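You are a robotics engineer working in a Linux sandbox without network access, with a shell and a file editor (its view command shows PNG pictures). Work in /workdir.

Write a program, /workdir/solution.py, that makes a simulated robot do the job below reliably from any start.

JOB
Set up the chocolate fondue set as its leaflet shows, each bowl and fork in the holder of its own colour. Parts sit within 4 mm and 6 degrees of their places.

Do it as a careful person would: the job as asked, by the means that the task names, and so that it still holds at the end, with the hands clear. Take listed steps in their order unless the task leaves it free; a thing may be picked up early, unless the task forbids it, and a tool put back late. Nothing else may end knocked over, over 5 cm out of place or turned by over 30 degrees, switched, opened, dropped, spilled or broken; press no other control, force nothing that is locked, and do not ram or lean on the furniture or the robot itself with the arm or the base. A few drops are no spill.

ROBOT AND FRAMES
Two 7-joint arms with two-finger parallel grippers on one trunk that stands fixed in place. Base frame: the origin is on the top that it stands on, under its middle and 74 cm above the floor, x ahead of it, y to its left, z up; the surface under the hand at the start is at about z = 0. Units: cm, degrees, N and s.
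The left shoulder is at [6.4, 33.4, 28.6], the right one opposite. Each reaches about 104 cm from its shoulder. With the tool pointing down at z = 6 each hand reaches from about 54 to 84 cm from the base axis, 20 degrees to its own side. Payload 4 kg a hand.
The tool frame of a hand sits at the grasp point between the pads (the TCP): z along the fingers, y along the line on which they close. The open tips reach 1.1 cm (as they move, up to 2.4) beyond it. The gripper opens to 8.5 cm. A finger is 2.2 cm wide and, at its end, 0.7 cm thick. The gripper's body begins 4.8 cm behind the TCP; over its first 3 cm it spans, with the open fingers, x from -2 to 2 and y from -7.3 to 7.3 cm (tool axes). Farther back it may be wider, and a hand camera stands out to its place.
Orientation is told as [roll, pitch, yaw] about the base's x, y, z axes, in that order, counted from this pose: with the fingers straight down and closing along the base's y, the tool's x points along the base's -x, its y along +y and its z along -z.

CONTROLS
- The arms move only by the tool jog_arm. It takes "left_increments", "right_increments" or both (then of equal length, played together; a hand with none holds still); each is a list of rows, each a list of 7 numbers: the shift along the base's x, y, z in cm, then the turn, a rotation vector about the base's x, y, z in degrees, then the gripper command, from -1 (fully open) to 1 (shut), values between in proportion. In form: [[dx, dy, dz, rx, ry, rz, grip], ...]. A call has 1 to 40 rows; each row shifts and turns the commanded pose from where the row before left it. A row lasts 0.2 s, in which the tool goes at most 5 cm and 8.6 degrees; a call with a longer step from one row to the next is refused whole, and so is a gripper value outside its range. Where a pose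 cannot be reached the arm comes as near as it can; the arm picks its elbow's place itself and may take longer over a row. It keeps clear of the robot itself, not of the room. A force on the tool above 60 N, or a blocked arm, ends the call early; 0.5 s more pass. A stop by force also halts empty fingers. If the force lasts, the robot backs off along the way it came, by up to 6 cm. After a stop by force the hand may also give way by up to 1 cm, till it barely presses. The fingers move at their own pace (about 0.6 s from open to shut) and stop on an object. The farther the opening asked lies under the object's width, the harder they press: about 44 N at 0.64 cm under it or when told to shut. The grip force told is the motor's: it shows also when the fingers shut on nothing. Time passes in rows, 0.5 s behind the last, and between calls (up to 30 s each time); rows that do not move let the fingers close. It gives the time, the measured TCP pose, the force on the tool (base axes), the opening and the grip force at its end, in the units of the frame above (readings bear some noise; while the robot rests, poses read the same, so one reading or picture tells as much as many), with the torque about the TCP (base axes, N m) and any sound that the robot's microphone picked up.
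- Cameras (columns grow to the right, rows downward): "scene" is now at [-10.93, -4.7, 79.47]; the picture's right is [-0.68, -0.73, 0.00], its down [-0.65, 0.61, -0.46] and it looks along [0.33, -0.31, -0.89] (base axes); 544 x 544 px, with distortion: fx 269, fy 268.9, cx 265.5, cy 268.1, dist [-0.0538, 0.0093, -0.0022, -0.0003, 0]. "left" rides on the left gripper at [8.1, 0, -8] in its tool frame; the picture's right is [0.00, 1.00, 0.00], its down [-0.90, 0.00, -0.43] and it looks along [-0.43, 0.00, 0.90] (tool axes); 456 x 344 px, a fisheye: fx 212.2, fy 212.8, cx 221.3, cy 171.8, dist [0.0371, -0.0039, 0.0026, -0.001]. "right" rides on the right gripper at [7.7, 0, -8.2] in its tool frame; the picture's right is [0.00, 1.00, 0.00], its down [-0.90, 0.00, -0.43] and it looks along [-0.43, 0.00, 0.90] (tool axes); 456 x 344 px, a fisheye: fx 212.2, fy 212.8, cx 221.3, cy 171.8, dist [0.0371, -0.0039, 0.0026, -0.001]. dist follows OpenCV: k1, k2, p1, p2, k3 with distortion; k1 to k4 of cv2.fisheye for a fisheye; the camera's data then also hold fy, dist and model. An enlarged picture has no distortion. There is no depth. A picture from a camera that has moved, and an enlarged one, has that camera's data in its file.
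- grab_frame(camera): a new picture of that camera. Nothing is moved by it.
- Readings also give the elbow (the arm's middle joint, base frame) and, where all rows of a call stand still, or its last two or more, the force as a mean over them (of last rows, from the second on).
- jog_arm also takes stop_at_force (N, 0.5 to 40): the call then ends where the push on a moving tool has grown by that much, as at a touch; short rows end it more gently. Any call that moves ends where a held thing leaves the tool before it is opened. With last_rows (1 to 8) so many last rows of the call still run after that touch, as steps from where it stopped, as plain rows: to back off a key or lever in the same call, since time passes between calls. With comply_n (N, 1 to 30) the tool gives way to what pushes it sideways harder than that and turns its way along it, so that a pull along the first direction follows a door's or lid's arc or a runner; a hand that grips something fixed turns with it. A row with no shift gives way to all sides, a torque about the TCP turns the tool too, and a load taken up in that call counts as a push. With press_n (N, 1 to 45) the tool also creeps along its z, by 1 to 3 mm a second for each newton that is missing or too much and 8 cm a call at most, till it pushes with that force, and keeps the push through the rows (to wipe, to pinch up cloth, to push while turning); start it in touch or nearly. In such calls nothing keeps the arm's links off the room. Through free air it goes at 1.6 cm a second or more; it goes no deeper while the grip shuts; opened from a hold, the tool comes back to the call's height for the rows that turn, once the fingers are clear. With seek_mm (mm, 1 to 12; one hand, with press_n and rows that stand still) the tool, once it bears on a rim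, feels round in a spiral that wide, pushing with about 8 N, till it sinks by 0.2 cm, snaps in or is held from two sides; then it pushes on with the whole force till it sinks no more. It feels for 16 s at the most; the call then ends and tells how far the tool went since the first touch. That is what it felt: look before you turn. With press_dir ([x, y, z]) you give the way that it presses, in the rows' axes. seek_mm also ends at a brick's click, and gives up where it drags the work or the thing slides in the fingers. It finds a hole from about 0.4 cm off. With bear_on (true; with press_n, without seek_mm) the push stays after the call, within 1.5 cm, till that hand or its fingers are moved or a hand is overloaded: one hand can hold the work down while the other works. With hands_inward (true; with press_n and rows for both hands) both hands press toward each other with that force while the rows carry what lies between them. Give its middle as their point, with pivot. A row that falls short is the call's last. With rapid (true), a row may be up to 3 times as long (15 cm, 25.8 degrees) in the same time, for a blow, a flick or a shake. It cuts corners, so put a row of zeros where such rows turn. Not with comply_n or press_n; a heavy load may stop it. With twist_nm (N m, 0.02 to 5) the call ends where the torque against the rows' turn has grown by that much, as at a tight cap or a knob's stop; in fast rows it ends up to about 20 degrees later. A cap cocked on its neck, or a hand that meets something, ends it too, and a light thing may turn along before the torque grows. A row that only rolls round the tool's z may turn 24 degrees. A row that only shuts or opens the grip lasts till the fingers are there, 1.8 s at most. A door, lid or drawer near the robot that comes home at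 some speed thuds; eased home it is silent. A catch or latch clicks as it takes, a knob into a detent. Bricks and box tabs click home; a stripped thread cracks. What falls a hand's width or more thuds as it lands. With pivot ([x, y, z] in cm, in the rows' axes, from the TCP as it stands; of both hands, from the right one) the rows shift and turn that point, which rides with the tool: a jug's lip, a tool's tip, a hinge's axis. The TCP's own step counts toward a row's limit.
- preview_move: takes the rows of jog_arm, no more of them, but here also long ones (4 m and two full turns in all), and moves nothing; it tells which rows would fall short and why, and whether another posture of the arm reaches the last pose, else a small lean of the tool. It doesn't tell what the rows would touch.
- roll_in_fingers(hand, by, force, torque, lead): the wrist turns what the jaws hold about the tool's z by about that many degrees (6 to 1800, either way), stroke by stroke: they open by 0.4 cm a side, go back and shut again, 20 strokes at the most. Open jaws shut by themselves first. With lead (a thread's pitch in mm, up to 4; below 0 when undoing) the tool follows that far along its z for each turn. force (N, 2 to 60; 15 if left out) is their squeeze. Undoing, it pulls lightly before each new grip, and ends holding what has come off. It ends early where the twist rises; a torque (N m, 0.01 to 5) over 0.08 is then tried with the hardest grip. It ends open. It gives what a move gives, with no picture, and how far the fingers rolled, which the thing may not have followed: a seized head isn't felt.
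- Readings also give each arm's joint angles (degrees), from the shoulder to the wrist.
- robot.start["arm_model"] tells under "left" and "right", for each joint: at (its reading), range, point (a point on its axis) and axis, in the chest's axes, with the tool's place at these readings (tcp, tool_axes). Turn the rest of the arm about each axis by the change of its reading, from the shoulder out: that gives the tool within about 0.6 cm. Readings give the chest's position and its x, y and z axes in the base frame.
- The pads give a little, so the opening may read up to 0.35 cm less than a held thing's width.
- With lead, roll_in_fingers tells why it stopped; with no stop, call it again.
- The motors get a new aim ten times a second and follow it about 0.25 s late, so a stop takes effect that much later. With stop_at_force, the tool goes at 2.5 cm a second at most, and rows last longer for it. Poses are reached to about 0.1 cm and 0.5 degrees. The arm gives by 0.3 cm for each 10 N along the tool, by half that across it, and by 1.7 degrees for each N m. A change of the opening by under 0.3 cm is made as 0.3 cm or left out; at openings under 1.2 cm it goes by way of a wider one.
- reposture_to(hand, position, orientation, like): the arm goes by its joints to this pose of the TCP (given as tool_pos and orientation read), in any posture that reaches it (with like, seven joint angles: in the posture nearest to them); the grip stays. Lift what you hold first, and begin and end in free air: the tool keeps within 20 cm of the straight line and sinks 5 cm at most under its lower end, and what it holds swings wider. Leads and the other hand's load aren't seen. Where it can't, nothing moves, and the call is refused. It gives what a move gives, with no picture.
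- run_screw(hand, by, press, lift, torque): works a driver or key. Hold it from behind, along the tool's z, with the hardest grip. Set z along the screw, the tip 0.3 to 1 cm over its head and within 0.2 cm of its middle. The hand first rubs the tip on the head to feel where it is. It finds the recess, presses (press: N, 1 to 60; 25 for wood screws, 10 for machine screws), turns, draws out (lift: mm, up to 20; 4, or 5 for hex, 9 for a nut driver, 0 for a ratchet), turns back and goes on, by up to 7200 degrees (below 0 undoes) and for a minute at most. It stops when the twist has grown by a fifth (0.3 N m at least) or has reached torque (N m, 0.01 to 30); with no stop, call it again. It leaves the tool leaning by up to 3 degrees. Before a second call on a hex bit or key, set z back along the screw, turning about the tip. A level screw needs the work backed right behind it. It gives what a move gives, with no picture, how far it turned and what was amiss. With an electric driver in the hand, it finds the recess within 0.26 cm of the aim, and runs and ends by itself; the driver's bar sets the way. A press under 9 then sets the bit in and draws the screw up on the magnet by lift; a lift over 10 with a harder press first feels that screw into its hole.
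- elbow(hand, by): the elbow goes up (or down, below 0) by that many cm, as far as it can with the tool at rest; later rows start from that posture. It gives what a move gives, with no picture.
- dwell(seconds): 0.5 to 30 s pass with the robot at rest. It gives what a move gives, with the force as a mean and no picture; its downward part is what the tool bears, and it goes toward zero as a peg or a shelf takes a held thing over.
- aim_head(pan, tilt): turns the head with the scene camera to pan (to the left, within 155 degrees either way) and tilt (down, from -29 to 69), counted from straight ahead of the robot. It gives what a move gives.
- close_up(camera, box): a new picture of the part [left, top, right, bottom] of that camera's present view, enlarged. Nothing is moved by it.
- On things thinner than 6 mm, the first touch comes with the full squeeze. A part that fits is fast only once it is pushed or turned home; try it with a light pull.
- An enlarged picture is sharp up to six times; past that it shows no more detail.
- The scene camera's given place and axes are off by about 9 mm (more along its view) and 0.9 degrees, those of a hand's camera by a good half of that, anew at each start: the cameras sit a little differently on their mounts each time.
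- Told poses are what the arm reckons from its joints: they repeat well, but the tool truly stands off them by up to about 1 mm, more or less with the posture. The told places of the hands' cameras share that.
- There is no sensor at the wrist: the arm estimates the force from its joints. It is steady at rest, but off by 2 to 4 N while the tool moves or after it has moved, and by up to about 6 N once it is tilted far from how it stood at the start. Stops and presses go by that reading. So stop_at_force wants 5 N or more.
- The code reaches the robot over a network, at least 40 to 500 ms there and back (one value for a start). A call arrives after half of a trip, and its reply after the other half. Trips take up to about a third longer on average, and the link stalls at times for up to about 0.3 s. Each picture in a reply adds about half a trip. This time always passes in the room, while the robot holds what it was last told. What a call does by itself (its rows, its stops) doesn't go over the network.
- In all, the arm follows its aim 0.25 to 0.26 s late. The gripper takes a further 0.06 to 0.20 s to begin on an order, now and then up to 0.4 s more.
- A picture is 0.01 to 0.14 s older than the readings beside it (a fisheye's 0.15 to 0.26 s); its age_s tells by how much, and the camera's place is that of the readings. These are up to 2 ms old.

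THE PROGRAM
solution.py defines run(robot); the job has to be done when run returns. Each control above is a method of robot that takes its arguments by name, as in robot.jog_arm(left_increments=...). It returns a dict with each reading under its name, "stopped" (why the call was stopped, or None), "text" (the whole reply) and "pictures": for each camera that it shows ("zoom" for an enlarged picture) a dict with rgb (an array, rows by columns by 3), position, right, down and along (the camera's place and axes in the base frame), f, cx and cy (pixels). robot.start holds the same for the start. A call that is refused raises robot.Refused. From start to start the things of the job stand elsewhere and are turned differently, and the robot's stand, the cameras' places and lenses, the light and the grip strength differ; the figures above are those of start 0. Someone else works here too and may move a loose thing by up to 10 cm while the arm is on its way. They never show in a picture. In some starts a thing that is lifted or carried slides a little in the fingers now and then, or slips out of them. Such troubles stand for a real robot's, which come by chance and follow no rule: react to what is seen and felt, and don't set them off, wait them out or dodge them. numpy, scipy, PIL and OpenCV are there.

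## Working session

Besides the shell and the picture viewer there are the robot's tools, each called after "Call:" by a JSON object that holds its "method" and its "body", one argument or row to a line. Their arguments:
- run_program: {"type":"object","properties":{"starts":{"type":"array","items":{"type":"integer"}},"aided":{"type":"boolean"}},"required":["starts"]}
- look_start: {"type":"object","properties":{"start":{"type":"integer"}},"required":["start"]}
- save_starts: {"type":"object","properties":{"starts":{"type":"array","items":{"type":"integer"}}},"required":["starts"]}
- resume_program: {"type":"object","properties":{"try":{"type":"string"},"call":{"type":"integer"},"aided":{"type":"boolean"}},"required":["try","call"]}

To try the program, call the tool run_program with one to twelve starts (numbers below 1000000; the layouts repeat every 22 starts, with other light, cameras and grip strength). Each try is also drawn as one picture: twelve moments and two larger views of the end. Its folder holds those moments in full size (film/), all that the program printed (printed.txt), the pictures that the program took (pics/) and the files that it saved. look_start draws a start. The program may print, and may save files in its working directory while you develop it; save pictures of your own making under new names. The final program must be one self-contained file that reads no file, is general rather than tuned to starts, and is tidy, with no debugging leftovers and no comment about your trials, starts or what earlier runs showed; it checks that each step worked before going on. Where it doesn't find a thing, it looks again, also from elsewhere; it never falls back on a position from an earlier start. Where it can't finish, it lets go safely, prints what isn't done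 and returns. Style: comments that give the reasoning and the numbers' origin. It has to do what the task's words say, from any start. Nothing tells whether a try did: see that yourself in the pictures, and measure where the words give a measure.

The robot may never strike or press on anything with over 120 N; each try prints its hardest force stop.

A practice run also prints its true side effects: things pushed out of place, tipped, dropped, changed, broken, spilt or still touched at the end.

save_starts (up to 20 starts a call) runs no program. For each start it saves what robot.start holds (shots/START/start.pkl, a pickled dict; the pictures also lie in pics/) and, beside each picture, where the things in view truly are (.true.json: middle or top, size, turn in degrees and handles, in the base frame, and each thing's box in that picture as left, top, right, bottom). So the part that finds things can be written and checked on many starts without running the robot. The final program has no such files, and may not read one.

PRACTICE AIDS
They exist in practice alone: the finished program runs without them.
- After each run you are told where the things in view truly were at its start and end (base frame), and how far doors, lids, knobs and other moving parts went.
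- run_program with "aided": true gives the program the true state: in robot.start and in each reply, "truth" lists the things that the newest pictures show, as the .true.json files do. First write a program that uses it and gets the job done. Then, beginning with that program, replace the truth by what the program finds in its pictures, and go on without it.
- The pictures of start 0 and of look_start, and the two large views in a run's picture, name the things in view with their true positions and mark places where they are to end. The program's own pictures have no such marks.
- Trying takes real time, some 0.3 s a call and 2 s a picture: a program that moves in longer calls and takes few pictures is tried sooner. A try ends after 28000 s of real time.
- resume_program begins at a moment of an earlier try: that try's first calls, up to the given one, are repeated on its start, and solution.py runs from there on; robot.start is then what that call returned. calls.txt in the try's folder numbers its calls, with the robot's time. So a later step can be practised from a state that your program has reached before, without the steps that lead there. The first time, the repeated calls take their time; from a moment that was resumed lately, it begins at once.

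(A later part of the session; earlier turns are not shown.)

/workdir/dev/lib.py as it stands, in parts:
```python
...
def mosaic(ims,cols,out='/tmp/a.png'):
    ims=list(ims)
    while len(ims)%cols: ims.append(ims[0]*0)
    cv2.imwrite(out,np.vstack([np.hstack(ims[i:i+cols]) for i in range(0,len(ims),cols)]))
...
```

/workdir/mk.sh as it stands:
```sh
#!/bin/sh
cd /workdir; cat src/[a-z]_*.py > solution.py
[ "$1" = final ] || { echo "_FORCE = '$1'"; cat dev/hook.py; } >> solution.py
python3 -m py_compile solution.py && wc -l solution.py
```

```bash
cd /workdir; cat dev/hook.py; cat dev/lib.py; cat dev/resume.py
```

```text
# ================= development instrumentation =================
import pickle as _pk, time as _tm, traceback as _tb, os as _os
_L = open('log.txt', 'w')
def _log(*a):
    print(*a, file=_L, flush=True)
np.set_printoptions(precision=2, suppress=True, linewidth=200)
class _Rec:
    def __init__(s, robot):
        s.r = robot; s.start = robot.start; s.Refused = robot.Refused; s.n = 0; s.truth = {}; s.t = 0; s.drop = None
        s.f = open('rec.pkl', 'wb'); _pk.dump(('start', {}, robot.start), s.f); s.note(robot.start)
    def note(s, r):
        s.t = r.get('t', s.t)
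        if r.get('pictures'): s.truth = r.get('truth', [])
    def __getattr__(s, name):
        def call(**k):
            forced = name == 'jog_arm' and s.drop
            if forced:
                rows = k['right_increments']; at = int(s.drop[0] * len(rows)); g = 1 - 2 * (s.drop[1] + 1.2) / 8.5; s.drop = None
                k = dict(right_increments=(rows[:at] + [row[:6] + [g] for row in rows[at:at + 4]] + [[0] * 6 + [1]] * 4)[-40:])
            r = getattr(s.r, name)(**k); s.n += 1; s.note(r)
            if forced: r = dict(r, stopped='FORCED the held thing left the tool')
            _pk.dump((name, k, r), s.f); s.f.flush()
            if name == 'jog_arm' and 'right_increments' in k:
                extra = [l for l in r['text'].split('\n') if not l.startswith(('t:', 'left_', 'right', 'chest', 'head'))]
                if r['stopped'] and 'left the tool' in r['stopped']: _log('  DROP')
                _log('    #%d jog %d rows t=%.0f' % (s.n, len(k['right_increments']), s.t), np.array(r['right_tool_pos']), 'F', r['right_wrist_force'], 'w', r['right_grip_width'], 'q', np.round(r['right_joint angles']).astype(int), (r['stopped'] or '')[:70], *[e[:100] for e in extra if not e.startswith('stopped')])
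            return r
        return call
_NAMES = {'pot': 'fondue pot', 'lid': 'fondue pot lid', 'board': 'fondue board'}
def _true(job, thing):
    n = thing.name; n = _NAMES.get(n, n).replace(' bowl', ' dip bowl').replace(' fork', ' fondue fork')
    if n.startswith('leg'): n = 'stand leg'
    c = [t for t in job.arm.robot.truth if t['name'] == n]
    if not c or not thing.pose: return ''
    h = c[0]['size'][2] / 2; mid = thing.pose @ np.array([2.35 if n == 'fondue pot' else 0, 0, h])
    t = min(c, key=lambda t: np.linalg.norm(mid - t['centre']))
    return 'vs truth %s tilt %s foot %.1f yaw %.0f' % (mid - t['centre'], t['tilt'], t['foot_top_z'][0], wrap(heading(thing.pose.R[:, 0]) - t['yaw'] + 90))
_K = [0]
def _draw(job, thing, views, tag):
    _os.makedirs('dbg', exist_ok=True)
    for v in views[-1:]:
        im = cv2.resize((255 * v.rgb[..., ::-1] ** 0.75).astype(np.uint8), (456, 456))
        if thing.pose:
            P, _ = v.outline(thing.shape, thing.pose, job.solids(thing))
            for u in v.project(thing.pose @ P): cv2.circle(im, tuple(int(x) for x in np.round(u * 16)), 11, (255, 0, 255), -1, cv2.LINE_AA, 4)
        cv2.imwrite('dbg/%03d_%s_%s.png' % (job.arm.robot.n, thing.name.replace(' ', ''), tag), im)
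def _desc(p):
    return '%s tilt %.1f' % (p.p, angle_between(p.axis, UP)) if p else 'None'
def _wrap(cls, name, after):
    if not hasattr(cls, name): return
    f = getattr(cls, name)
    def g(s, *a, **k):
        t = _tm.process_time()
        try: r = f(s, *a, **k)
        except Setback as e:
            if not getattr(e, 'told', 0): _log('  !! Setback in', name, ':', e); e.told = 1
            raise
        after(s, r, _tm.process_time() - t, *a, **k); return r
    setattr(cls, name, g)
def _m(s, r, t, thing, views, *a, **k):
    _log('  measure', thing.name, r if isinstance(r, bool) else '%.2f' % r, _desc(thing.pose), _true(s, thing)); _draw(s, thing, views, 'm')
def _ml(s, r, t, views, *a, **k):
    _log('  load', '%.2f' % r, 'held', s.held.p, turn_vector(s.held.R @ s._h0.R.T), 'slid', s.held.p - s._h0.p, _true(s, s.load), 'cpu %.1f' % t); _draw(s, s.load, views, 'h')
def _cg(s, r, t, part, pose):
    if not r[1]: return _log('== %s #%d no grip' % (part.name, s.arm.robot.n), _desc(pose), 'cpu %.1f' % t)
    tool = pose @ r[1].tool
    _log('== %s #%d' % (part.name, s.arm.robot.n), _desc(pose), 'cost %.1f' % r[0], 'polar', s.arm.polar(tool)[0], 'lean %.0f slant %.0f' % (angle_between(tool.axis, -UP), angle_between(r[1].tool.axis, -UP)), 'w', r[1].width, 'way', r[1].way, 'cpu %.1f' % t)
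def _truths(s, part):
    n = _NAMES.get(part.name, part.name).replace(' bowl', ' dip bowl').replace(' fork', ' fondue fork')
    return [(t['centre'], t['tilt']) for t in s.arm.robot.truth if t['name'] == n or n[:3] == 'leg' == t['name'][-3:]]
_wrap(Scene, 'measure', _m); _wrap(Scene, 'measure_load', _ml); _wrap(Job, 'best_grip', _cg)
_wrap(Scene, 'find_standing', lambda s, r, t, thing, *a, **k: _log('  find', thing.name, r, _desc(thing.pose), _true(s, thing), 'cpu %.1f' % t))
_wrap(Scene, 'find_fallen', lambda s, r, t, thing, *a, **k: _log('  REFIND', thing.name, r, '#%d' % s.arm.robot.n, _desc(thing.pose), _truths(s, thing), 'cpu %.1f' % t))
_wrap(Job, 'best_drag', lambda s, r, t, part: _log('  DRAG', '%.1f' % r[0], r[1] and r[1].kind, r[2], 'cpu %.1f' % t))
_wrap(Job, 'hover', lambda s, r, t, part, *a, **k: _log('  hover errors', np.array(s.errors(part))))
_wrap(Job, 'check_seat', lambda s, r, t, part, *a, **k: s.errors(part)[0] < 3 and _log('  SEAT', part.name, r, np.array(s.errors(part))))
_wrap(Job, 'best_resting', lambda s, r, t, part, sl: r[1] and _log('  ASIDE', sl, '%.1f' % r[0], r[1] and _desc(r[1] @ s.held), 'cpu %.1f' % t))
_wrap(Job, 'settle', lambda s, r, t, part, *a, **k: _log('  PUT' if r else '  !! GAVE UP', part.name, 't=%.0f' % s.arm.robot.t))
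def _tk(s, r, t, part): s._h0 = s.held
_wrap(Job, 'take', _tk)
for _n in 'travel', 'look_for': _wrap(Scene, _n, lambda *a, **k: None)
_wrap(Job, 'put', lambda *a, **k: None)
_wrap(Scene, 'calibrate', lambda s, r, t, *a: _log('  seat', s.arm.seat.p, turn_vector(s.arm.seat.R), 'board', s.board.pose.p, _true(s, s.board)))
_wrap(Arm, 'route', lambda s, r, t, *a: _log('    route top %.0f n %d cpu %.1f' % (max(p.p[2] for p in r), len(r), t)))
_sf = search_fallen
def search_fallen(*a):
    r = _sf(*a); _log('   cands', *['%.2f %s;' % (m, _desc(p)) for m, p in r[:4]]); return r
if _FORCE:
    import re as _re
    _travel, _done = Scene.travel, set()
    def _tr(s, end):
        if s.load and _re.search(_FORCE, s.load.name) and s.load.name not in _done:
            _done.add(s.load.name)
            s.arm.robot.drop = (np.random.default_rng(int(abs(s.arm.aim.p[0]) * 1000)).uniform(0.05, 0.95), s.grip.width)
        _travel(s, end)
    Scene.travel = _tr
    ATTEMPTS = ATTEMPTS[:7]
    class _Gone(Exception): pass
    _fa = Job.find_again
    def _find_again(s, part, **k):
        try: _fa(s, part, **k)
        except Setback:
            part.misses = getattr(part, 'misses', 0) + 1
            t = [t for t in s.arm.robot.truth if t['name'].split()[0] == part.name.split()[0] and t['name'][-4:] == part.name[-4:]]
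            if part.misses > 1 or t and t[0]['centre'][2] < -9: raise _Gone
            raise
    Job.find_again = _find_again
    def _work(s):
        s.survey()
        if 'WIND' in _FORCE:
            a = s.arm; s.travel(a.from_polar((36, 30, 40, 0), FINGERS_DOWN))
            a.readings = a.robot.reposture_to(hand='right', position=a.readings['right_tool_pos'], orientation=a.readings['right_orientation'], like=[-130, -7, -160, 82, 0, 92, 0]); a.aim = a.tool
            _log('WOUND', a.readings['right_joint angles'])
        for part in s.parts:
            if part.on and not part.on.rest or 'ring' in part.name and not all(p.rest for p in s.parts[2:5]): continue
            try: s.settle(part)
            except _Gone: _log('  !! GONE', part.name)
    Job.work = _work
_wrap(Arm, 'unwind', lambda s, r, t: _log('  UNWOUND', s.readings['right_joint angles'], s.readings['text'][-200:]))
_C = open('cases.pkl', 'wb')
_P = lambda p: None if p is None else (p.p, p.R)
_S = lambda ss: [(_P(x.pose), x.half, x.is_round) for x in ss]
_vi = View.__init__
_ROBOT = [None]
def _vinit(s, picture, camera, tool, screens, white):
    _vi(s, picture, camera, tool, screens, white); s._rec = (_ROBOT[0].n, _S(screens))
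View.__init__ = _vinit
def _case(name):
    f = getattr(Scene, name)
    def g(s, *a, **k):
        thing, views = (s.load, a[0]) if name == 'measure_load' else a[:2]
        _pk.dump(dict(kind=name, name=thing.name, args=[tuple(x) if isinstance(x, tuple) else x for x in a[2:]], kw=k, white=s.arm.white, held=_P(s.held), width=s.grip and s.grip.width, slots=[p.name for p in s.parts if p.slot], rests={p.name: _P(p.rest) for p in s.parts}, unknown=_S([s.unknown]),
                      poses={t.name: _P(t.pose) for t in s.things}, views=[(*v._rec, _P(v.camera), _P(v.tool)) for v in views]), _C); _C.flush()
        return f(s, *a, **k)
    setattr(Scene, name, g)
_case('measure'); _case('measure_load'); _case('find_fallen'); _case('find_standing')
_run = run
_print = print
def print(*a, **k):
    if k: _print(*a, **k)
    elif a[0].startswith(('Not done', 'The fondue', 'stopped', 'CRASH')): _print(a[0][:100]); _log(*a)
def run(robot):
    _ROBOT[0] = _Rec(robot)
    try: _run(_ROBOT[0])
    except BaseException:
        _log(_tb.format_exc()); print('CRASH', _tb.format_exc()[-80:])
"dev: load the sources as one namespace"
import glob,types,sys,pickle,json,time
sol=types.ModuleType('sol')
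exec(compile(''.join(open(f).read() for f in sorted(glob.glob('/workdir/src/[a-z]_*.py'))),'sol','exec'),sol.__dict__)
globals().update({k:v for k,v in sol.__dict__.items() if not k.startswith('__')})
np.set_printoptions(precision=2,suppress=True,linewidth=170)
def overlay(view,items,size=456,gamma=0.8,others=()):
    k=size/view.size[0]
    im=cv2.resize((255*view.rgb[...,::-1]**gamma).astype(np.uint8),(size,size),interpolation=cv2.INTER_CUBIC)
    for it in items:
        shape,pose=it[:2]; col=it[2] if len(it)>2 else (255,0,255)
        P,_=view.outline(shape,pose,others)
        for u in view.project(pose@P): cv2.circle(im,tuple(int(v) for v in np.round(((u+.5)*k-.5)*16)),11,col,-1,cv2.LINE_AA,4)
    return im
def mosaic(ims,cols,out='/tmp/a.png'):
    ims=list(ims)
    while len(ims)%cols: ims.append(ims[0]*0)
    cv2.imwrite(out,np.vstack([np.hstack(ims[i:i+cols]) for i in range(0,len(ims),cols)]))
def truth_pose(t):
    n=t['name']; c=np.array(t['centre'],float); yaw=t['yaw']
    p=np.r_[c[:2],t['foot_top_z'][0]]
    if n=='fondue pot': return Pose(p,turn(z=yaw-90))@Pose((-2.35,0,0))
    return Pose(p,turn(z=yaw-90))
"dev: python3 dev/resume.py RUN CALL 'part,part' : build a solution.py that goes on from that call of a run"
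import sys,base64,subprocess;sys.path.insert(0,'/workdir/dev')
from replay import *
d,n,names=sys.argv[1],int(sys.argv[2]),sys.argv[3].split(',')
c=[c for c in cases(d) if c['n']<=n][-1]; r=c['run']; st=dict(r.calls[0][2]); st.pop('truth',None)
st['pictures']={'right':dict(st['pictures']['right'],rgb=None)}
first=[c for c in cases(d) if c['kind']=='measure'][0]; j,_,_=restore(first)
ys=np.vstack([t.bounds() for t in (j.board,j.rack,*j.parts)])[:,1]
last=[x[2] for x in r.calls[:n+1] if 'right_grip_width' in x[2]][-1]; last={k:v for k,v in last.items() if k not in('pictures','truth')}
S=dict(start=st,last=last,ys=(ys.min(),ys.max()),seat=(r.seat.p,r.seat.R),names=names,**{k:c[k] for k in('poses','slots','rests','white')})
subprocess.run(['/workdir/mk.sh',sys.argv[4] if len(sys.argv)>4 else ''])
open('/workdir/solution.py','a').write('''
import base64 as _b64
_ST = _pk.loads(_b64.b64decode(%r))
def _run(robot):
    _ST['start']['pictures']['right']['rgb'] = np.zeros((344, 456, 3)); robot.start = _ST['start']
    j = Job(robot); a = j.arm; P = lambda t: None if t is None else Pose(*t)
    a.readings = _ST['last']; a.aim = a.tool; a.white = _ST['white']; a.seat = P(_ST['seat']); a.opening = min(8.5, a.width)
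    _log('  seat', a.seat.p, turn_vector(a.seat.R))
    for t in j.things: t.pose = P(_ST['poses'][t.name])
    for q in j.parts: q.slot = q.slot if q.name in _ST['slots'] else None; q.rest = P(_ST['rests'][q.name])
    lo, hi = _ST['ys']; j.unknown = block((8, 50), (hi + 2.5, 60), (0, 14)); j.inner_table = block((5, 43), (lo + 1, hi), (-1, 20))
    for i, n in enumerate(_ST['names']): j.settle([p for p in j.parts if p.name == n][0], lost=i == 0)
    print('Not done: ' + ', '.join(p.name for p in j.parts if not p.rest))
'''%base64.b64encode(pickle.dumps(S)))
```

```bash
cd /workdir; cat src/c_vision.py src/d_hand.py
```

```text
# ------------------------------------------------------------------------------------------ seeing

# Hue, half width of the hue and least saturation, measured with the grey table top taken as white.
HUES = {'red': (4, 14, 0.4), 'orange': (23, 12, 0.35), 'yellow': (41, 14, 0.5),
        'green': (112, 55, 0.25), 'blue': (230, 35, 0.3)}
# Least brightness of things without a colour, the table top being 1.
GREYS = {'plain': 0.2, 'pale': 0.7, 'cream': 1.05}


class View:
    """One undistorted picture, with the poses of camera and tool, and the solids that block it."""

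    def __init__(self, picture, camera, tool, screens, white):
        self.camera, self.tool, self.white, self.maps = camera, tool, white, {}
        self.f, self.centre = picture['f'], np.array([picture['cx'], picture['cy']])
        self.rgb = np.asarray(picture['rgb'], np.float32) / 255
        self.size = np.array(self.rgb.shape[1::-1])
        # The root lifts edges between dark things to the level of those between bright ones.
        self.smooth = cv2.GaussianBlur(np.sqrt(self.rgb), (0, 0), 0.7)
        self.free_depth = self.enlarged(self.depths(screens).min(0))

    def depths(self, solids):
        """How far ahead each solid begins, for every third pixel."""
        pixels = np.dstack(np.meshgrid(*(np.arange(1, n, 3) for n in self.size)))
        ends = self.camera @ np.dstack([(pixels - self.centre) / self.f, np.ones(pixels.shape[:2])])
        return np.array([solid.entry(self.camera.p, ends) for solid in solids])

    def enlarged(self, image):
        return cv2.resize(image, tuple(self.size), interpolation=cv2.INTER_NEAREST)

    def among(self, solids, colour):
        """A copy for a quick search: the solids block it, and the colour counts less on those that have it."""
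        view, depths, match = copy(self), self.depths(solids), 0
        labels = self.enlarged(np.where(np.isinf(depths.min(0)), 0, 1 + depths.argmin(0)).astype(np.uint8))
        for purer in (0, 0.22):    # wood passes for yellow, but its saturation is that much lower
            share = self.colour_map(colour, purer)
            own = np.bincount(labels.ravel(), share.ravel()) / (np.bincount(labels.ravel()) + 1)
            match = np.maximum(match, share - 1.5 * cv2.dilate(own[labels] * (labels > 0), np.ones((7, 7))))
        view.maps = {**self.maps, colour: match}
        view.free_depth = np.minimum(self.free_depth, self.enlarged(depths.min(0)))
        return view

    def slender(self, colour):
        """A copy in which the colour counts as far as it stands out from the 5 cm round it, as a rod's does."""
        view, share = copy(self), np.maximum(self.maps[colour], 0).astype(np.float32)
        view.maps = {colour: share - cv2.blur(share, (int(5 * self.f / self.camera.p[2]) | 1,) * 2)}
        return view

    def project(self, points, camera=None):
        camera = camera or self.camera
        local = (points - camera.p) @ camera.R
        return local[..., :2] / np.maximum(local[..., 2:], 1e-3) * self.f + self.centre

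    def normals(self, points, along):
        x, y = np.moveaxis(unit(self.project(points + 0.01 * along) - self.project(points)), -1, 0)
        return np.stack([-y, x], -1)

    def sample(self, image, pixels):
        x, y = np.moveaxis(np.clip(np.rint(pixels), 0, self.size - 1).astype(int), -1, 0)
        return image[y, x]

    def scale(self, points):
        """Pixels to a cm at the points."""
        return self.f / np.linalg.norm(points.reshape(-1, 3).mean(0) - self.camera.p)

    def shows(self, points, solids=()):
        pixels = self.project(points)
        shown = ((pixels > 4) & (pixels < self.size - 5)).all(-1)
        shown &= (points - self.camera.p) @ self.camera.axis < self.sample(self.free_depth, pixels)
        for solid in solids:
            shown[shown] = solid.entry(self.camera.p, points[shown]) > 1
        return shown

    def outline(self, shape, pose, others):
        """The edge points of a shape that this picture should show, in the shape's frame."""
        points, along = shape.outline(pose.inverse() @ self.camera.p)
        shown = self.shows(pose @ points, others)
        return points[shown], along[shown]

    def edge_field(self, pixels, normals, blur):
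        """How strongly edges there have the given normal (1 at best, -1 across it), and any normal."""
        if blur not in self.maps:
            dx, dy = (cv2.Sobel(self.smooth, cv2.CV_32F, i, 1 - i, scale=1 / 8) for i in (1, 0))
            # With the angle doubled, light-to-dark and dark-to-light add up while grain cancels.
            doubled = np.dstack([(dx * dx - dy * dy).sum(2), (2 * dx * dy).sum(2)])
            power = (dx * dx + dy * dy).sum(2, keepdims=True)
            self.maps[blur] = cv2.GaussianBlur(doubled / (power + 0.03 ** 2), (0, 0), blur)
        x, y = np.moveaxis(normals, -1, 0)
        a, b = np.moveaxis(self.sample(self.maps[blur], pixels), -1, 0)
        return a * (x * x - y * y) + b * 2 * x * y, np.hypot(a, b)

    def colour_map(self, name, purer=0):
        """From 0 to 1, how well each pixel has the colour."""
        hue, saturation, value = cv2.split(cv2.cvtColor(self.rgb / self.white, cv2.COLOR_RGB2HSV))
        if name in HUES:
            middle, width, least = HUES[name]
            return ramp(np.abs(wrap(hue - middle)), width, width / 2) * ramp(saturation - least - purer, -0.15, 0.1)
        if name in GREYS:
            return ramp(value, GREYS[name], GREYS[name] + 0.2) * ramp(saturation, 0.35, 0.25)
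        return ramp(value, 0.6, 0.45) * ramp(value * saturation, 0.2, 0.1)

    def colour(self, name, pixels):
        if name not in self.maps:
            self.maps[name] = self.colour_map(name)
        return self.sample(self.maps[name], pixels)

    def nearest_edges(self, points, along, reach):
        """For each point the clearest edge of its direction within reach pixels, and if there is one."""
        pixels, normals = self.project(points), self.normals(points, along)
        steps = np.arange(-reach - 1, reach + 1.01, 0.5)
        profile = 0
        for side in (-1, 0, 1):
            line = (pixels + side * normals[:, ::-1] * (1, -1))[:, None] + normals[:, None] * steps[:, None]
            profile += cv2.remap(self.smooth, line.astype(np.float32), None, cv2.INTER_CUBIC,
                                 borderMode=cv2.BORDER_REPLICATE) / 3
        slope = np.linalg.norm(profile[:, 2:] - profile[:, :-2], axis=2)
        before, here, after = slope[:, :-2], slope[:, 1:-1], slope[:, 2:]
        steps = steps[2:-2]
        aligned, strength = self.edge_field(line[:, 2:-2], normals[:, None], 1.0)
        peak = (here >= after) & (here > before) & (here > 0.02) & (aligned > 0.7 * strength)
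        merit = np.where(peak, np.sqrt(here) * np.exp(-0.5 * (steps / (0.6 * reach)) ** 2), 0)
        best = np.arange(len(points)), merit.argmax(1)
        offset = steps[best[1]] + 0.25 * (before - after)[best] / ((before - 2 * here + after)[best] - 1e-9)
        return pixels + normals * offset[:, None], normals, merit[best] > 0


def fit(shape, pose, views, others, spread, frame=None, reaches=(4, 2.5, 2), start=0, seat_spread=()):
    """Move a shape till its outline lies on the pictures' edges.

    spread: how far it may be off, as three shifts and three turns in the frame's axes; start: a
    first guess at these. With seat_spread the camera's seat on the hand is fitted too, and the
    views are set right.
    Returns the pose and the share of the outline that lies on an edge.
    """
    frame = frame or Pose(pose.p)
    spread = np.r_[spread, seat_spread]
    cameras = [view.camera for view in views]

    def placed(x):
        seat = Pose(x[6:9], turn(*x[9:])) if seat_spread else Pose()
        return pose.nudged(x, frame), [camera @ seat for camera in cameras]

    def misses(x):
        now, eyes = placed(x)
        return np.concatenate([[]] + [
            ((views[i].project(now @ points, eyes[i]) - found) * normals).sum(1) / grain
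            for i, points, found, normals, grain in matches])

    x = np.zeros(len(spread)) + start
    for reach in reaches:
        now, matches, count = placed(x)[0], [], 0
        for i, view in enumerate(views):
            points, along = view.outline(shape, now, others)
            if len(points):
                # The shapes are true to about 0.4 mm; in near views that is more than a pixel.
                grain = max(1, 0.04 * view.scale(now @ points))
                found, normals, good = view.nearest_edges(now @ points, along @ now.R.T, reach * grain)
                matches.append((i, points[good], found[good], normals[good], grain))
                count += len(points)
        for _ in range(4):
            miss = misses(x)
            slopes = np.stack([(misses(x + 1e-3 * e) - miss) / 1e-3 for e in np.eye(len(x))], 1)
            # Cauchy weights shut out foreign edges.
            weighted = slopes.T / (1 + (miss / max(0.5, reach / 5)) ** 2)
            x = x - np.linalg.solve(weighted @ slopes + np.diag(spread ** -2.0), weighted @ miss + x / spread ** 2)
        for view, camera in zip(views, placed(x)[1]):
            view.camera = camera
    return placed(x)[0], (np.abs(misses(x)) < 1).sum() / max(count, 30)


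def colour_match(shape, poses, views, others):
    """For each pose, from 0 to 1, how well the shape's spots have their colours."""
    shares = []
    for colour, spots in shape.spots:
        points = np.array([pose @ spots for pose in poses])
        shown = np.array([view.shows(points, others) for view in views])
        totals = (np.array([view.colour(colour, view.project(points)) for view in views]) * shown).sum(2)
        # Glare bleaches a thing in some views, so the best view counts as much as all together.
        best = (totals / np.maximum(shown.sum(2), 0.6 * len(spots))).max(0)
        shares.append((best + totals.sum(0) / np.maximum(shown.sum((0, 2)), 2)) / 2)
    return np.mean(shares, 0)


def edge_matches(shape, pose, steps, frame, views, others, tolerance, count=1):
    """(score, step) for the few steps from a pose that lay its outline along most edges, within tolerance cm."""
    moves = frame.R @ Rotation.from_rotvec(steps[:, 3:], degrees=True).as_matrix() @ frame.R.T
    turns = (moves @ pose.R).transpose(0, 2, 1).astype(np.float32)
    places = (frame @ steps[:, :3] + moves @ (pose.p - frame.p))[:, None].astype(np.float32)
    total, weight = np.zeros(len(steps)), 20    # a few points alone prove little
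    for view in views:
        points, along = shape.outline(pose.inverse() @ view.camera.p)
        free = np.ones(len(points), bool)
        for solid in others:
            free &= solid.entry(view.camera.p, pose @ points) > 1
        keep = np.flatnonzero(free)[::1 + free.sum() // 120]
        if len(keep):
            points, along = points[keep] @ turns + places, along[keep] @ turns
            blur = np.ceil(0.5 * tolerance * view.scale(points[0]))
            aligned, _ = view.edge_field(view.project(points), view.normals(points, along), blur)
            # A hidden point counts as a middling one, so that no pose wins by showing more of itself.
            shown = view.shows(points)
            total += np.where(shown, aligned, aligned[shown].mean() if shown.any() else 0).sum(1)
            weight += len(keep) * shown.any()
    corners, best = shape.solids[0].skin(50) @ turns + places, []
    while len(best) < count and total.max() > -np.inf:
        best.append((total.max() / weight, steps[total.argmax()]))
        total[np.linalg.norm(corners - corners[total.argmax()], axis=2).max(1) < 2.5 * tolerance] = -np.inf
    return best


# Glare and like colours can wipe out half of a thing's outline, and a third of it can fall on
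# foreign edges by chance. The share that counts as seen lies between.
SEEN = 0.4
# How a thing may differ from its expected pose, in three shifts and three turns: how far it is
# searched for and how far a fit may move it from there; and the share of its outline that proves it.
Play = namedtuple('Play', 'search spread proof', defaults=(0.55,))
ON_TABLE = Play((0.9, 0.9, 0, 0, 0, 6), (1, 1, 0.1, 0.1, 0.1, 5))
IN_RACK = Play((1.2, 1.2, 0, 4, 4, 0), (1, 1, 0.05, 2, 2, 1))
IN_FINGERS = Play((0.6, 0, 1.2, 0, 10, 0), (0.07, 0.05, 0.07, 0.7, 2, 1))
IN_SEAT = Play((0.75, 0.75, 0, 4, 4, 0), (0.3, 0.3, 0.1, 2, 2, 3))
ROUGHLY_KNOWN = Play((0.6, 0.6, 0.6, 0, 0, 0), (1, 1, 1, 10, 10, 10))
FALLEN = Play((0.6, 0.6, 0, 0, 0, 0), (0.5, 0.5, 0.1, 1, 1, 2), 0.45)
LYING_FLAT = FALLEN._replace(spread=(0.5, 0.5, 0.005, 0.02, 0.02, 2))


def locate(shape, pose, views, others, play, frame):
    """Fit from the expected pose and from the likeliest others; the expected one wins a close call."""
    steps = grid(*(span(half, step) for half, step in zip(play.search, (0.15,) * 3 + (2.0,) * 3)))
    fits = [fit(shape, pose, views, others, play.spread, frame)]
    wider = np.hypot(play.spread, np.divide(play.search, 3))
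    for _, step in edge_matches(shape, pose, steps, frame, views, others, 0.12, 4):
        fits.append(fit(shape, pose, views, others, wider, frame, start=step))
    return max(fits, key=lambda result: result[1] + 0.05 * (result is fits[0]))


def landmark_places(mark, places, views, others, count):
    """The few best of many places for a round feature that stands upright."""
    rim, along = mark.outline()
    colour, spots = mark.spots[0]
    score, seen = np.zeros(len(places)), np.zeros(len(places))
    for view in views:
        shown = np.flatnonzero(view.shows(places + spots.mean(0), others))
        seen[shown] += 1
        match = view.colour(colour, view.project(places[shown, None] + spots)).mean(1)
        shown, match = shown[match > 0.15], match[match > 0.15]
        if len(rim):
            points = places[shown, None] + rim
            match *= view.edge_field(view.project(points), view.normals(points, along), 1.5)[0].mean(1)
        score[shown] += match
    score /= seen + 1    # one picture alone proves little
    best = []
    while len(best) < count and score.max(initial=0) > 0:
        best.append(places[score.argmax()])
        score[np.linalg.norm(places - best[-1], axis=1) < 1.5] = 0
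    return best


UPRIGHT = (1, 1, 0.002, 0.002, 0.002, 5)    # the spread of a fit that keeps a thing flat on the table


def search(shape, places, views, others):
    """Candidates (merit, pose) for an upright thing, the best first."""
    found = []
    for x, y, mark in shape.landmarks:
        for place in landmark_places(mark, places, views, others, 2 if len(shape.landmarks) > 1 else 5):
            yaws = np.arange(0, shape.symmetry or 1, 2.0)
            poses = [Pose(place) @ spun(yaw) @ Pose((-x, -y, 0)) for yaw in yaws]
            matches = colour_match(shape, poses, views, others)
            if matches.max() > 0.2:
                turns = wrap(yaws[matches > 0.75 * matches.max()] - yaws[matches.argmax()])
                steps = grid(span(0.6, 0.2), span(0.6, 0.2), [0], [0], [0], turns)
                pose = poses[matches.argmax()]
                (_, step), = edge_matches(shape, pose, steps, Pose(place), views, others, 0.2)
                pose, edges = fit(shape, pose.nudged(step, Pose(place)), views, others, UPRIGHT)
                found.append((edges * colour_match(shape, [pose], views, others)[0], pose))
    return sorted(found, key=lambda candidate: -candidate[0])


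ATTITUDES = [turn(z=azimuth) @ turn(y=tilt) for tilt in range(0, 181, 18)
             for azimuth in np.linspace(0, 360, max(1, round(20 * np.sin(np.radians(tilt)))), endpoint=False)]


def search_fallen(shape, middles, views, others):
    """Candidates (merit, pose) for a thing that may lie any way round, the best first."""
    body, colour, found = shape.solids[0], shape.spots[0][0], []
    radius, _, length = body.half
    skin = np.vstack([solid.skin(1.5) for solid in shape.solids])
    views = [view.among(others, colour) for view in views]
    mark, marked, slack = shape.landmarks[0][2], views, 0
    if length > radius:    # a rod is sought as a patch of its colour, anywhere along it
        mark, slack = Shape(spots=[(colour, around(0.3, body.pose.p[2], 4))]), length - radius
        marked = [view.slender(colour) for view in views]
    steps = grid(*[span(0.6, 0.3)] * 3, [0], [0], [0])
    count = 10 if colour == 'black' else 5    # shadows are black too
    for place in landmark_places(mark, middles - body.pose.p, marked, [], count):
        middle = place + body.pose.p
        nearest = sorted(views, key=lambda view: -view.scale(middle) * view.shows(middle[None])[0])[:4]
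        # The attitudes lie 18 degrees apart, so a rod's ends may at first be 0.8 cm off.
        reaches = [max(3, cm * min(25, nearest[0].scale(middle))) for cm in (0.8, 0.5, 0.3)] + [2.5, 2]
        poses = [Pose(middle, R) @ Pose(along * UP) @ body.pose.inverse()
                 for R, along in product(ATTITUDES, span(slack, 0.8))]
        poses = [pose for pose in poses if (pose @ skin)[:, 2].min() > -2]
        colours, rough = colour_match(shape, poses, nearest, []), []
        for pose in compress(poses, colours >= (0.85 if slack else 0.6) * colours.max()):
            (score, step), = edge_matches(shape, pose, steps, pose, nearest, [], 0.3)
            rough.append((score, pose.nudged(step, pose)))
        poses = [pose for _, pose in sorted(rough, key=lambda candidate: -candidate[0])[:3]]
        for pose in poses + [poses[0] @ body.pose @ Pose(R=turn(x=180)) @ body.pose.inverse()]:
            turned = [pose @ spun(yaw) for yaw in range(0, shape.symmetry or 1, 3)]
            pose = turned[colour_match(shape, turned, nearest, []).argmax()]
            pose, edges = fit(shape, pose, nearest, [], ROUGHLY_KNOWN.spread, Pose((pose @ body).pose.p), reaches)
            lowest = (pose @ skin)[:, 2].min()
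            if lowest > -0.6 and min(lowest, *gaps(pose @ skin, others, 1)) < 0.8:    # it rests on something
                # The run of the edges tells a fork's shaft from a vein in the table top.
                (run, _), = edge_matches(shape, pose, steps[:1], pose, nearest, [], 0.25)
                # A short fall seldom turns a thing over, which decides where both ends look alike.
                odds = 1 + 0.15 * pose.axis[2]
                found.append((odds * edges * run * colour_match(shape, [pose], nearest, [])[0], pose))
    return sorted(found, key=lambda candidate: -candidate[0])
# ------------------------------------------------------------------------------- the arm and its hand

FULL_OPENING = 8.5
FINGERS_DOWN = np.diag([-1.0, 1.0, -1.0])
UPPER_ARM, FOREARM, HAND_LENGTH = 42.1, 31.4, 31.0    # from the arm model: joint to joint to TCP


def fingertip(opening):
    """How far the tips reach past the TCP: they swing on links of 5.75 cm, from 1.1 to 2.45."""
    return np.sqrt(5.75 ** 2 - (opening / 2 - 0.55) ** 2) - 3.3


def finger_solids(opening):
    """Pad, backing and links of both fingers, in the tool's frame."""
    h, tip = opening / 2, fingertip(opening)
    knuckle_y, knuckle_z = (np.interp(opening, (0, 2.1, 5.5, 8.5), v)
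                            for v in ((5.0, 5.5, 6.0, 6.1), (-5.7, -6.3, -7.3, -8.2)))
    solids = []
    for s in (1, -1):
        solids += [block((-1.1, 1.1), (s * h, s * (h + 0.7)), (tip - 3.75, tip)),
                   block((-0.9, 0.9), (s * (h + 0.7), s * (h + 1.35)), (tip - 4.3, tip - 0.6)),
                   bar((0, s * (h + 1.0), tip - 4.1), (0, s * (h + 2.8), tip - 5.1), 1.4, 0.7),
                   bar((0, s * (h + 2.4), tip - 4.9), (0, s * knuckle_y, knuckle_z), 1.4, 0.7),
                   bar((0, s * knuckle_y, knuckle_z), (0, s * 3.1, -8.4), 1.4, 0.7),
                   bar((0, s * (h + 0.7), tip - 4.4), (0, s * 1.3, -7.5), 1.95, 0.6)]
    return solids


HAND_BODY = [block((-2, 2), (-2.5, 2.5), (-8, -4.8)), block((-2, 2), (-4, 4), (-9.5, -7)),
             drum(3.9, -17, -8.5), drum(4.7, -HAND_LENGTH - 4, -17),
             block((-5.1, -2.8), (-1.6, 1.6), (-11.5, -7.9)),
             block((3.7, 9.7), (-1.5, 1.5), (-12, -7.7)),      # the camera on its stalk
             block((3.5, 7.8), (-4.5, 4.5), (-16.3, -13))]
FOREARM_POINTS = drum(4.7, 0, FOREARM).skin(4.0)


@lru_cache(maxsize=None)
def hand_points(opening):
    return np.vstack([s.skin(1.1) for s in finger_solids(opening)] + [s.skin(2.0) for s in HAND_BODY])


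def fixed_solids(shoulder):
    """The arm's own column and shoulder, and the mast of the scene camera."""
    x, y, z = shoulder
    return [drum(4.7, 0, z - 8, x, y), drum(6.0, z - 8, z + 6, x, y),
            drum(5.2, 0, 6), block((-5, 7.5), (-4, 4), (3, 12)), bar((3, 0, 8), (-9, 0, 78), 4.0)]


def camera_pose(picture):
    u, _, v = np.linalg.svd(np.array([picture['right'], picture['down'], picture['along']], float).T)
    return Pose(picture['position'], u @ v)


def tool_pose(readings, hand='right'):
    R = Rotation.from_euler('xyz', readings[hand + '_orientation'], degrees=True).as_matrix()
    return Pose(readings[hand + '_tool_pos'], R @ FINGERS_DOWN)


def level(tool):
    """Upright axes with y along the tool's closing line."""
    return turn(z=heading(tool.R[:, 1]) - 90)


def leaning(yaw, tilt):
    """The tool's turn: tilt leans the fingers about their closing line, the way the camera looks."""
    return turn(z=yaw) @ turn(y=-tilt) @ FINGERS_DOWN
```

```bash
cd /workdir; show(){ awk -v a=$2 -v b=$3 '{ if (match($0,/#[0-9]+/)) n=substr($0,RSTART+1,RLENGTH-1)+0; if (n>=a && n<=b) print }' runs/$1/log.txt | grep -v 'route top' | sed -e 's/  */ /g' -e 's/q \[.*\]//' | cut -c1-210; }; show 030_start27 225 335
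```

```text
 REFIND leg 3 True #225 [ 32.41 -13.08 0.6 ] tilt 90.0 [([27.6, -27.0, 5.4], 0), ([19.8, -31.5, 5.4], 0), ([36.2, -13.6, 0.6], 90)] cpu 19.9
== leg 3 #225 [ 32.41 -13.08 0.6 ] tilt 90.0 cost 46.0 polar [ 38.31 29.42 2.71 -38.53] lean 45 slant 45 w 1.2 way [0. 0. 1.] cpu 1.2
== leg 3 #225 [ 39.82 -14.26 0.6 ] tilt 90.0 cost 48.1 polar [ 37.24 30.74 2.88 140.15] lean 27 slant 63 w 1.2 way [0. 0. 1.] cpu 1.5
 #226 jog 19 rows t=494 [ 39.22 -14.25 9.76] F [0.5, 2.2, 0.3] w 2.27  
 measure leg 3 0.99 [ 32.66 -13.1 0.6 ] tilt 90.0 vs truth [ 0.16 -0.11 -0. ] tilt 90 foot -0.2 yaw 90
 #229 jog 1 rows t=496 [ 39.46 -14.32 9.74] F [-1.0, 1.4, -0.2] w 2.27  
 #230 jog 15 rows t=500 [ 39.44 -14.23 2.46] F [-0.6, 1.8, 3.3] w 2.27  
 measure leg 3 0.75 [ 32.71 -13.15 0.6 ] tilt 90.0 vs truth [ 0.21 -0.14 -0. ] tilt 90 foot -0.2 yaw 90
 measure leg 3 0.82 [ 32.65 -13.12 0.59] tilt 90.0 vs truth [ 0.15 -0.12 -0.01] tilt 90 foot -0.2 yaw 90
 #233 jog 1 rows t=503 [ 39.48 -14.18 2.49] F [-0.1, 3.2, 2.6] w 1.16  
 #234 jog 8 rows t=506 [ 39.42 -14.3 9.88] F [1.1, 1.2, 0.4] w 1.16  
 !! Setback in hover : it cannot be set in as it is held
 #235 jog 1 rows t=507 [ 39.43 -14.29 9.86] F [1.2, 1.2, 0.6] w 1.16  
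 ASIDE -90 9.5 [38.12 2.36 0.88] tilt 90.0 cpu 1.8
 #236 jog 14 rows t=513 [41.44 -3.61 6.77] F [-0.6, 0.4, 0.1] w 1.16  
 #238 jog 18 rows t=518 [41.42 -3.63 2.5 ] F [-0.9, -0.4, 0.4] w 1.16  stopped in row 17 (right hand): the force on the tool changed by as mu
 #239 jog 4 rows t=520 [41.47 -3.56 2.49] F [-1.2, -1.3, 0.1] w 1.16  stopped in row 3 (right hand): the force on the tool changed by as muc
 #240 jog 1 rows t=521 [41.41 -3.62 2.47] F [-0.6, -0.5, 0.0] w 2.16  
 #241 jog 6 rows t=523 [41.42 -3.6 9.43] F [-1.5, 0.9, -1.4] w 2.16  
 #242 jog 1 rows t=524 [41.46 -3.61 9.45] F [-1.4, 1.0, -1.6] w 3.16  
 #243 jog 7 rows t=526 [41.49 -3.61 20.05] F [-0.4, 1.2, 0.1] w 3.16  
 #244 jog 1 rows t=527 [41.48 -3.61 20. ] F [-0.4, 1.3, -0.1] w 8.52  
 #245 jog 11 rows t=530 [41.9 -1.76 24.48] F [0.2, 2.1, -0.2] w 8.52  
 #248 jog 13 rows t=536 [41.5 0.77 24.4 ] F [0.1, 1.6, -0.7] w 8.52  
 #251 jog 13 rows t=541 [38.97 1.2 24.41] F [0.6, 0.3, -0.8] w 8.52  
 cands 0.52 [41.65 -3.96 0.19] tilt 86.1; 0.52 [41.65 -3.95 0.23] tilt 86.6; 0.52 [41.64 -3.94 0.19] tilt 86.4; 0.51 [41.65 -3.93 0.28] tilt 87.9;
 #254 jog 22 rows t=556 [38.84 -0.52 14.39] F [1.2, 0.4, -0.3] w 8.52  
 #257 jog 20 rows t=563 [39.92 -1.68 14.38] F [0.5, 0.7, -1.4] w 8.52  
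 cands 0.27 [41.65 -3.63 1.07] tilt 89.7; 0.27 [41.65 -3.63 1.06] tilt 89.7; 0.27 [41.65 -3.64 1.04] tilt 89.6; 0.26 [41.65 -3.63 1.06] tilt 89.7;
 measure leg 3 0.79 [41.65 -3.63 1.06] tilt 89.6 vs truth [-0.06 0.29 0.48] tilt 90 foot -0.2 yaw 87
 measure leg 3 0.66 [41.63 -3.73 0.6 ] tilt 90.0 vs truth [-0.08 0.2 0. ] tilt 90 foot -0.2 yaw 91
 REFIND leg 3 True #259 [41.63 -3.73 0.6 ] tilt 90.0 [([27.6, -27.0, 5.4], 0), ([19.8, -31.5, 5.4], 0), ([39.8, -0.7, 0.6], 90)] cpu 18.1
== leg 3 #259 [41.63 -3.73 0.6 ] tilt 90.0 cost 12.1 polar [ 46.93 44.46 2.88 -103.83] lean 27 slant 63 w 1.2 way [0. 0. 1.] cpu 1.3
== leg 3 #259 [37.8 2.72 0.6 ] tilt 90.0 cost 8.7 polar [46.27 40.62 2.88 80.01] lean 27 slant 63 w 1.2 way [0. 0. 1.] cpu 1.1
 #260 jog 8 rows t=579 [41.06 -2.95 9.83] F [0.9, 0.9, 0.6] w 2.27  
 measure leg 3 0.77 [37.84 2.71 0.6 ] tilt 90.0 vs truth [-0.04 0.19 0. ] tilt 90 foot -0.2 yaw 91
 #264 jog 1 rows t=583 [41.04 -2.96 9.8 ] F [-0.6, 0.2, 0.5] w 2.27  
 #265 jog 15 rows t=587 [41.08 -2.9 2.63] F [0.0, 0.2, 4.0] w 2.27  
 measure leg 3 0.79 [37.81 2.75 0.6 ] tilt 90.0 vs truth [-0.08 0.22 -0. ] tilt 90 foot -0.2 yaw 91
 measure leg 3 0.76 [37.84 2.71 0.6 ] tilt 90.0 vs truth [-0.05 0.19 -0. ] tilt 90 foot -0.2 yaw 91
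 #268 jog 1 rows t=590 [41.13 -2.89 2.65] F [0.1, 2.3, 5.2] w 1.16  
 #269 jog 8 rows t=593 [41.14 -2.99 9.98] F [-0.4, 1.0, -1.9] w 1.16  
 #270 jog 40 rows t=602 [ 32.51 -34.75 12.78] F [0.4, 2.5, -1.8] w 1.16  
 #271 jog 6 rows t=604 [ 29.37 -37.18 13.16] F [0.5, 1.4, -0.8] w 1.16  
 load 0.74 held [4.63 0.02 5.39] [-0.05 -4.05 -0.38] slid [-0.21 0.02 0.6 ] vs truth [-0.31 0.13 -0.31] tilt 0 foot 6.8 yaw -112 cpu 0.2
 measure board 0.64 [ 25.06 -31.51 -0.05] tilt 0.4 vs truth [ 0.06 -0.04 -0.05] tilt 0 foot 0.0 yaw -0
 #277 jog 3 rows t=611 [ 29.52 -37.35 13.48] F [-1.0, 2.1, -1.0] w 1.16  
 load 0.76 held [ 4.51 -0. 5.91] [ 0.1 -7.59 -0.79] slid [-0.32 -0. 1.13] vs truth [-0.52 0.31 -0.43] tilt 4 foot 6.9 yaw -112 cpu 0.2
 measure board 0.65 [ 25.07 -31.55 -0.04] tilt 0.4 vs truth [ 0.08 -0.07 -0.04] tilt 0 foot 0.0 yaw -0
 #281 jog 17 rows t=618 [ 27.6 -38.41 13.75] F [-0.9, 0.1, 0.1] w 1.16  
 load 0.73 held [4.54 0. 5.92] [ 0.07 -7.46 -0.73] slid [-0.3 0. 1.13] vs truth [-0. 0.48 -0.51] tilt 8 foot 7.1 yaw -112 cpu 0.2
 measure board 0.68 [ 24.98 -31.55 -0.09] tilt 0.4 vs truth [-0.04 -0.07 -0.09] tilt 0 foot 0.0 yaw 0
 hover errors [0.13 5.15 0.6 0. ]
 #286 jog 3 rows t=624 [ 27.46 -38.44 11.29] F [-0.8, 1.6, 0.3] w 1.16  
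 #287 jog 13 rows t=626 [ 27.45 -38.42 10. ] F [-0.8, 0.0, 1.0] w 1.16  stopped in row 8 (right hand): the force on the tool changed by as muc
 #288 jog 4 rows t=628 [ 27.47 -38.35 13.9 ] F [-0.3, 0.1, -1.0] w 1.16  
 #289 jog 1 rows t=629 [ 27.47 -38.35 13.88] F [-0.3, 0.0, -1.0] w 1.16  
 load 0.71 held [3.94 0.02 5.62] [ 0.03 -9.08 -0.71] slid [-0.89 0.02 0.83] vs truth [-0.07 0.58 0.18] tilt 8 foot 7.2 yaw -112 cpu 0.2
 measure board 0.69 [ 24.97 -31.54 -0.08] tilt 0.4 vs truth [-0.04 -0.06 -0.08] tilt 0 foot 0.0 yaw 0
 hover errors [0.03 5.93 1.37 0. ]
 #293 jog 4 rows t=634 [ 27.46 -38.28 10.83] F [-1.3, 1.1, -0.1] w 1.16  
 #294 jog 13 rows t=636 [ 27.46 -38.24 10.02] F [-1.0, -0.3, -0.1] w 1.16  stopped in row 6 (right hand): the force on the tool changed by as muc
 #295 jog 4 rows t=637 [ 27.42 -38.34 13.3 ] F [-1.7, 1.2, -1.6] w 1.16  
 #296 jog 17 rows t=641 [ 29.38 -37.36 13.28] F [-1.6, 0.2, -0.7] w 1.16  
 load 0.78 held [ 4.52 -0.02 5.9 ] [ 0.18 -7.7 -0.85] slid [-0.31 -0.02 1.11] vs truth [-0.5 0.29 -0.51] tilt 11 foot 6.6 yaw -112 cpu 0.2
 measure board 0.67 [ 25.05 -31.57 -0.03] tilt 0.3 vs truth [ 0.06 -0.09 -0.03] tilt 0 foot 0.0 yaw 0
 hover errors [0.11 4.6 1.85 0. ]
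 #300 jog 4 rows t=646 [ 29.34 -37.23 11.37] F [-1.0, 2.0, -0.5] w 1.16  
 #301 jog 13 rows t=648 [ 29.3 -37.21 9.95] F [0.8, 1.9, 0.4] w 1.16  stopped in row 9 (right hand): the force on the tool changed by as muc
 #302 jog 4 rows t=650 [ 29.36 -37.17 13.95] F [0.6, 0.3, -0.6] w 1.16  
 #303 jog 17 rows t=654 [ 27.59 -38.41 13.9 ] F [-1.2, 0.7, -1.1] w 1.16  
 load 0.71 held [3.94 0.01 5.59] [ 0.05 -9.05 -0.75] slid [-0.89 0.01 0.81] vs truth [-0.05 0.52 0.12] tilt 10 foot 7.3 yaw -112 cpu 0.2
 measure board 0.68 [ 24.97 -31.54 -0.08] tilt 0.4 vs truth [-0.04 -0.06 -0.08] tilt 0 foot 0.0 yaw -0
 hover errors [0.12 5.97 1.24 0. ]
 #307 jog 4 rows t=659 [ 27.47 -38.51 10.72] F [-1.1, 0.2, 0.0] w 1.16  
 #308 jog 13 rows t=662 [ 27.5 -38.51 8.12] F [-1.4, 0.0, -0.9] w 1.16  stopped in row 13 (right hand): the force on the tool changed by as mu
 #309 jog 1 rows t=664 [ 27.5 -38.51 8.11] F [-1.5, -0.1, -1.4] w 2.16  
 #310 jog 6 rows t=666 [ 27.48 -38.57 15.1 ] F [-1.0, -1.0, -0.8] w 2.16  
 measure board 0.71 [ 24.97 -31.57 -0.08] tilt 0.3 vs truth [-0.04 -0.08 -0.08] tilt 0 foot 0.0 yaw 0
 measure leg 3 0.25 [ 27.57 -36.05 1.5 ] tilt 0.4 vs truth [1.75 0.52 2.05] tilt 73 foot 1.5 yaw 6
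 !! Setback in put : it does not sit right
 #314 jog 1 rows t=670 [ 27.48 -38.56 15.07] F [-1.1, -0.8, -0.7] w 3.16  
 #315 jog 4 rows t=671 [ 27.45 -38.56 20.01] F [-0.4, 1.3, -0.6] w 3.16  
 #316 jog 1 rows t=673 [ 27.45 -38.56 19.99] F [-0.4, 1.3, -0.5] w 8.52  
 #317 jog 10 rows t=676 [ 28.92 -42.45 23.7 ] F [1.1, 2.6, -1.1] w 8.52  
 #320 jog 13 rows t=681 [ 34. -36.97 23.73] F [0.8, 1.3, -0.2] w 8.52  
 #323 jog 13 rows t=686 [ 30.54 -30.39 23.71] F [1.0, -0.1, -1.2] w 8.52  
 cands 0.29 [ 26.02 -33.07 0.87] tilt 73.8; 0.29 [ 26.06 -33.07 0.92] tilt 74.2; 0.28 [ 26.03 -33.06 0.89] tilt 73.9; 0.24 [ 24.77 -40.01 2.04] tilt 72.5;
 #326 jog 22 rows t=705 [ 26.01 -38.08 15.78] F [1.0, 2.3, -1.9] w 8.52  
 #329 jog 20 rows t=712 [ 26.56 -35.46 15.74] F [0.6, 0.2, -1.9] w 8.52  
 cands 0.12 [ 24.63 -40.33 2. ] tilt 92.9; 0.11 [ 24.72 -40.04 2. ] tilt 62.8; 0.11 [ 24.72 -40.03 2.01] tilt 62.0; 0.11 [ 24.72 -40.04 2. ] tilt 62.8;
 measure leg 3 0.33 [ 27.57 -36.08 1.52] tilt 0.3 vs truth [1.76 0.51 2.07] tilt 73 foot 1.5 yaw -74
 measure leg 3 0.17 [17.55 2.11 0.8 ] tilt 0.0 vs truth [-10.05 29.11 -0.85] tilt 0 foot 1.6 yaw 9
 REFIND leg 3 False #331 None [([27.6, -27.0, 5.4], 0), ([19.8, -31.5, 5.4], 0), ([25.8, -36.6, 3.2], 73)] cpu 23.4
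 #332 jog 15 rows t=728 [32.98 -0.74 29.89] F [0.1, 2.0, -0.4] w 8.52  
 #335 jog 10 rows t=733 [ 46.23 -20.74 29.93] F [0.8, 2.1, -1.3] w 8.52  
```

```bash
cd /workdir; ls runs/030_start27/dbg | awk -F_ '$1>=265 && $1<=335'; python3 - <<'E'
import sys;sys.path.insert(0,'dev')
from lib import *
fs=[f for f in sorted(glob.glob('runs/030_start27/dbg/*')) if 271<=int(f.split('/')[-1].split('_')[0])<=314 and 'leg' in f]
mosaic([cv2.imread(f) for f in fs[:6]],3)
E
```

```text
267_leg3_m.png
276_board_m.png
276_leg3_h.png
280_board_m.png
280_leg3_h.png
285_board_m.png
285_leg3_h.png
292_board_m.png
292_leg3_h.png
299_board_m.png
299_leg3_h.png
306_board_m.png
306_leg3_h.png
313_board_m.png
313_leg3_m.png
331_leg3_m.png
```

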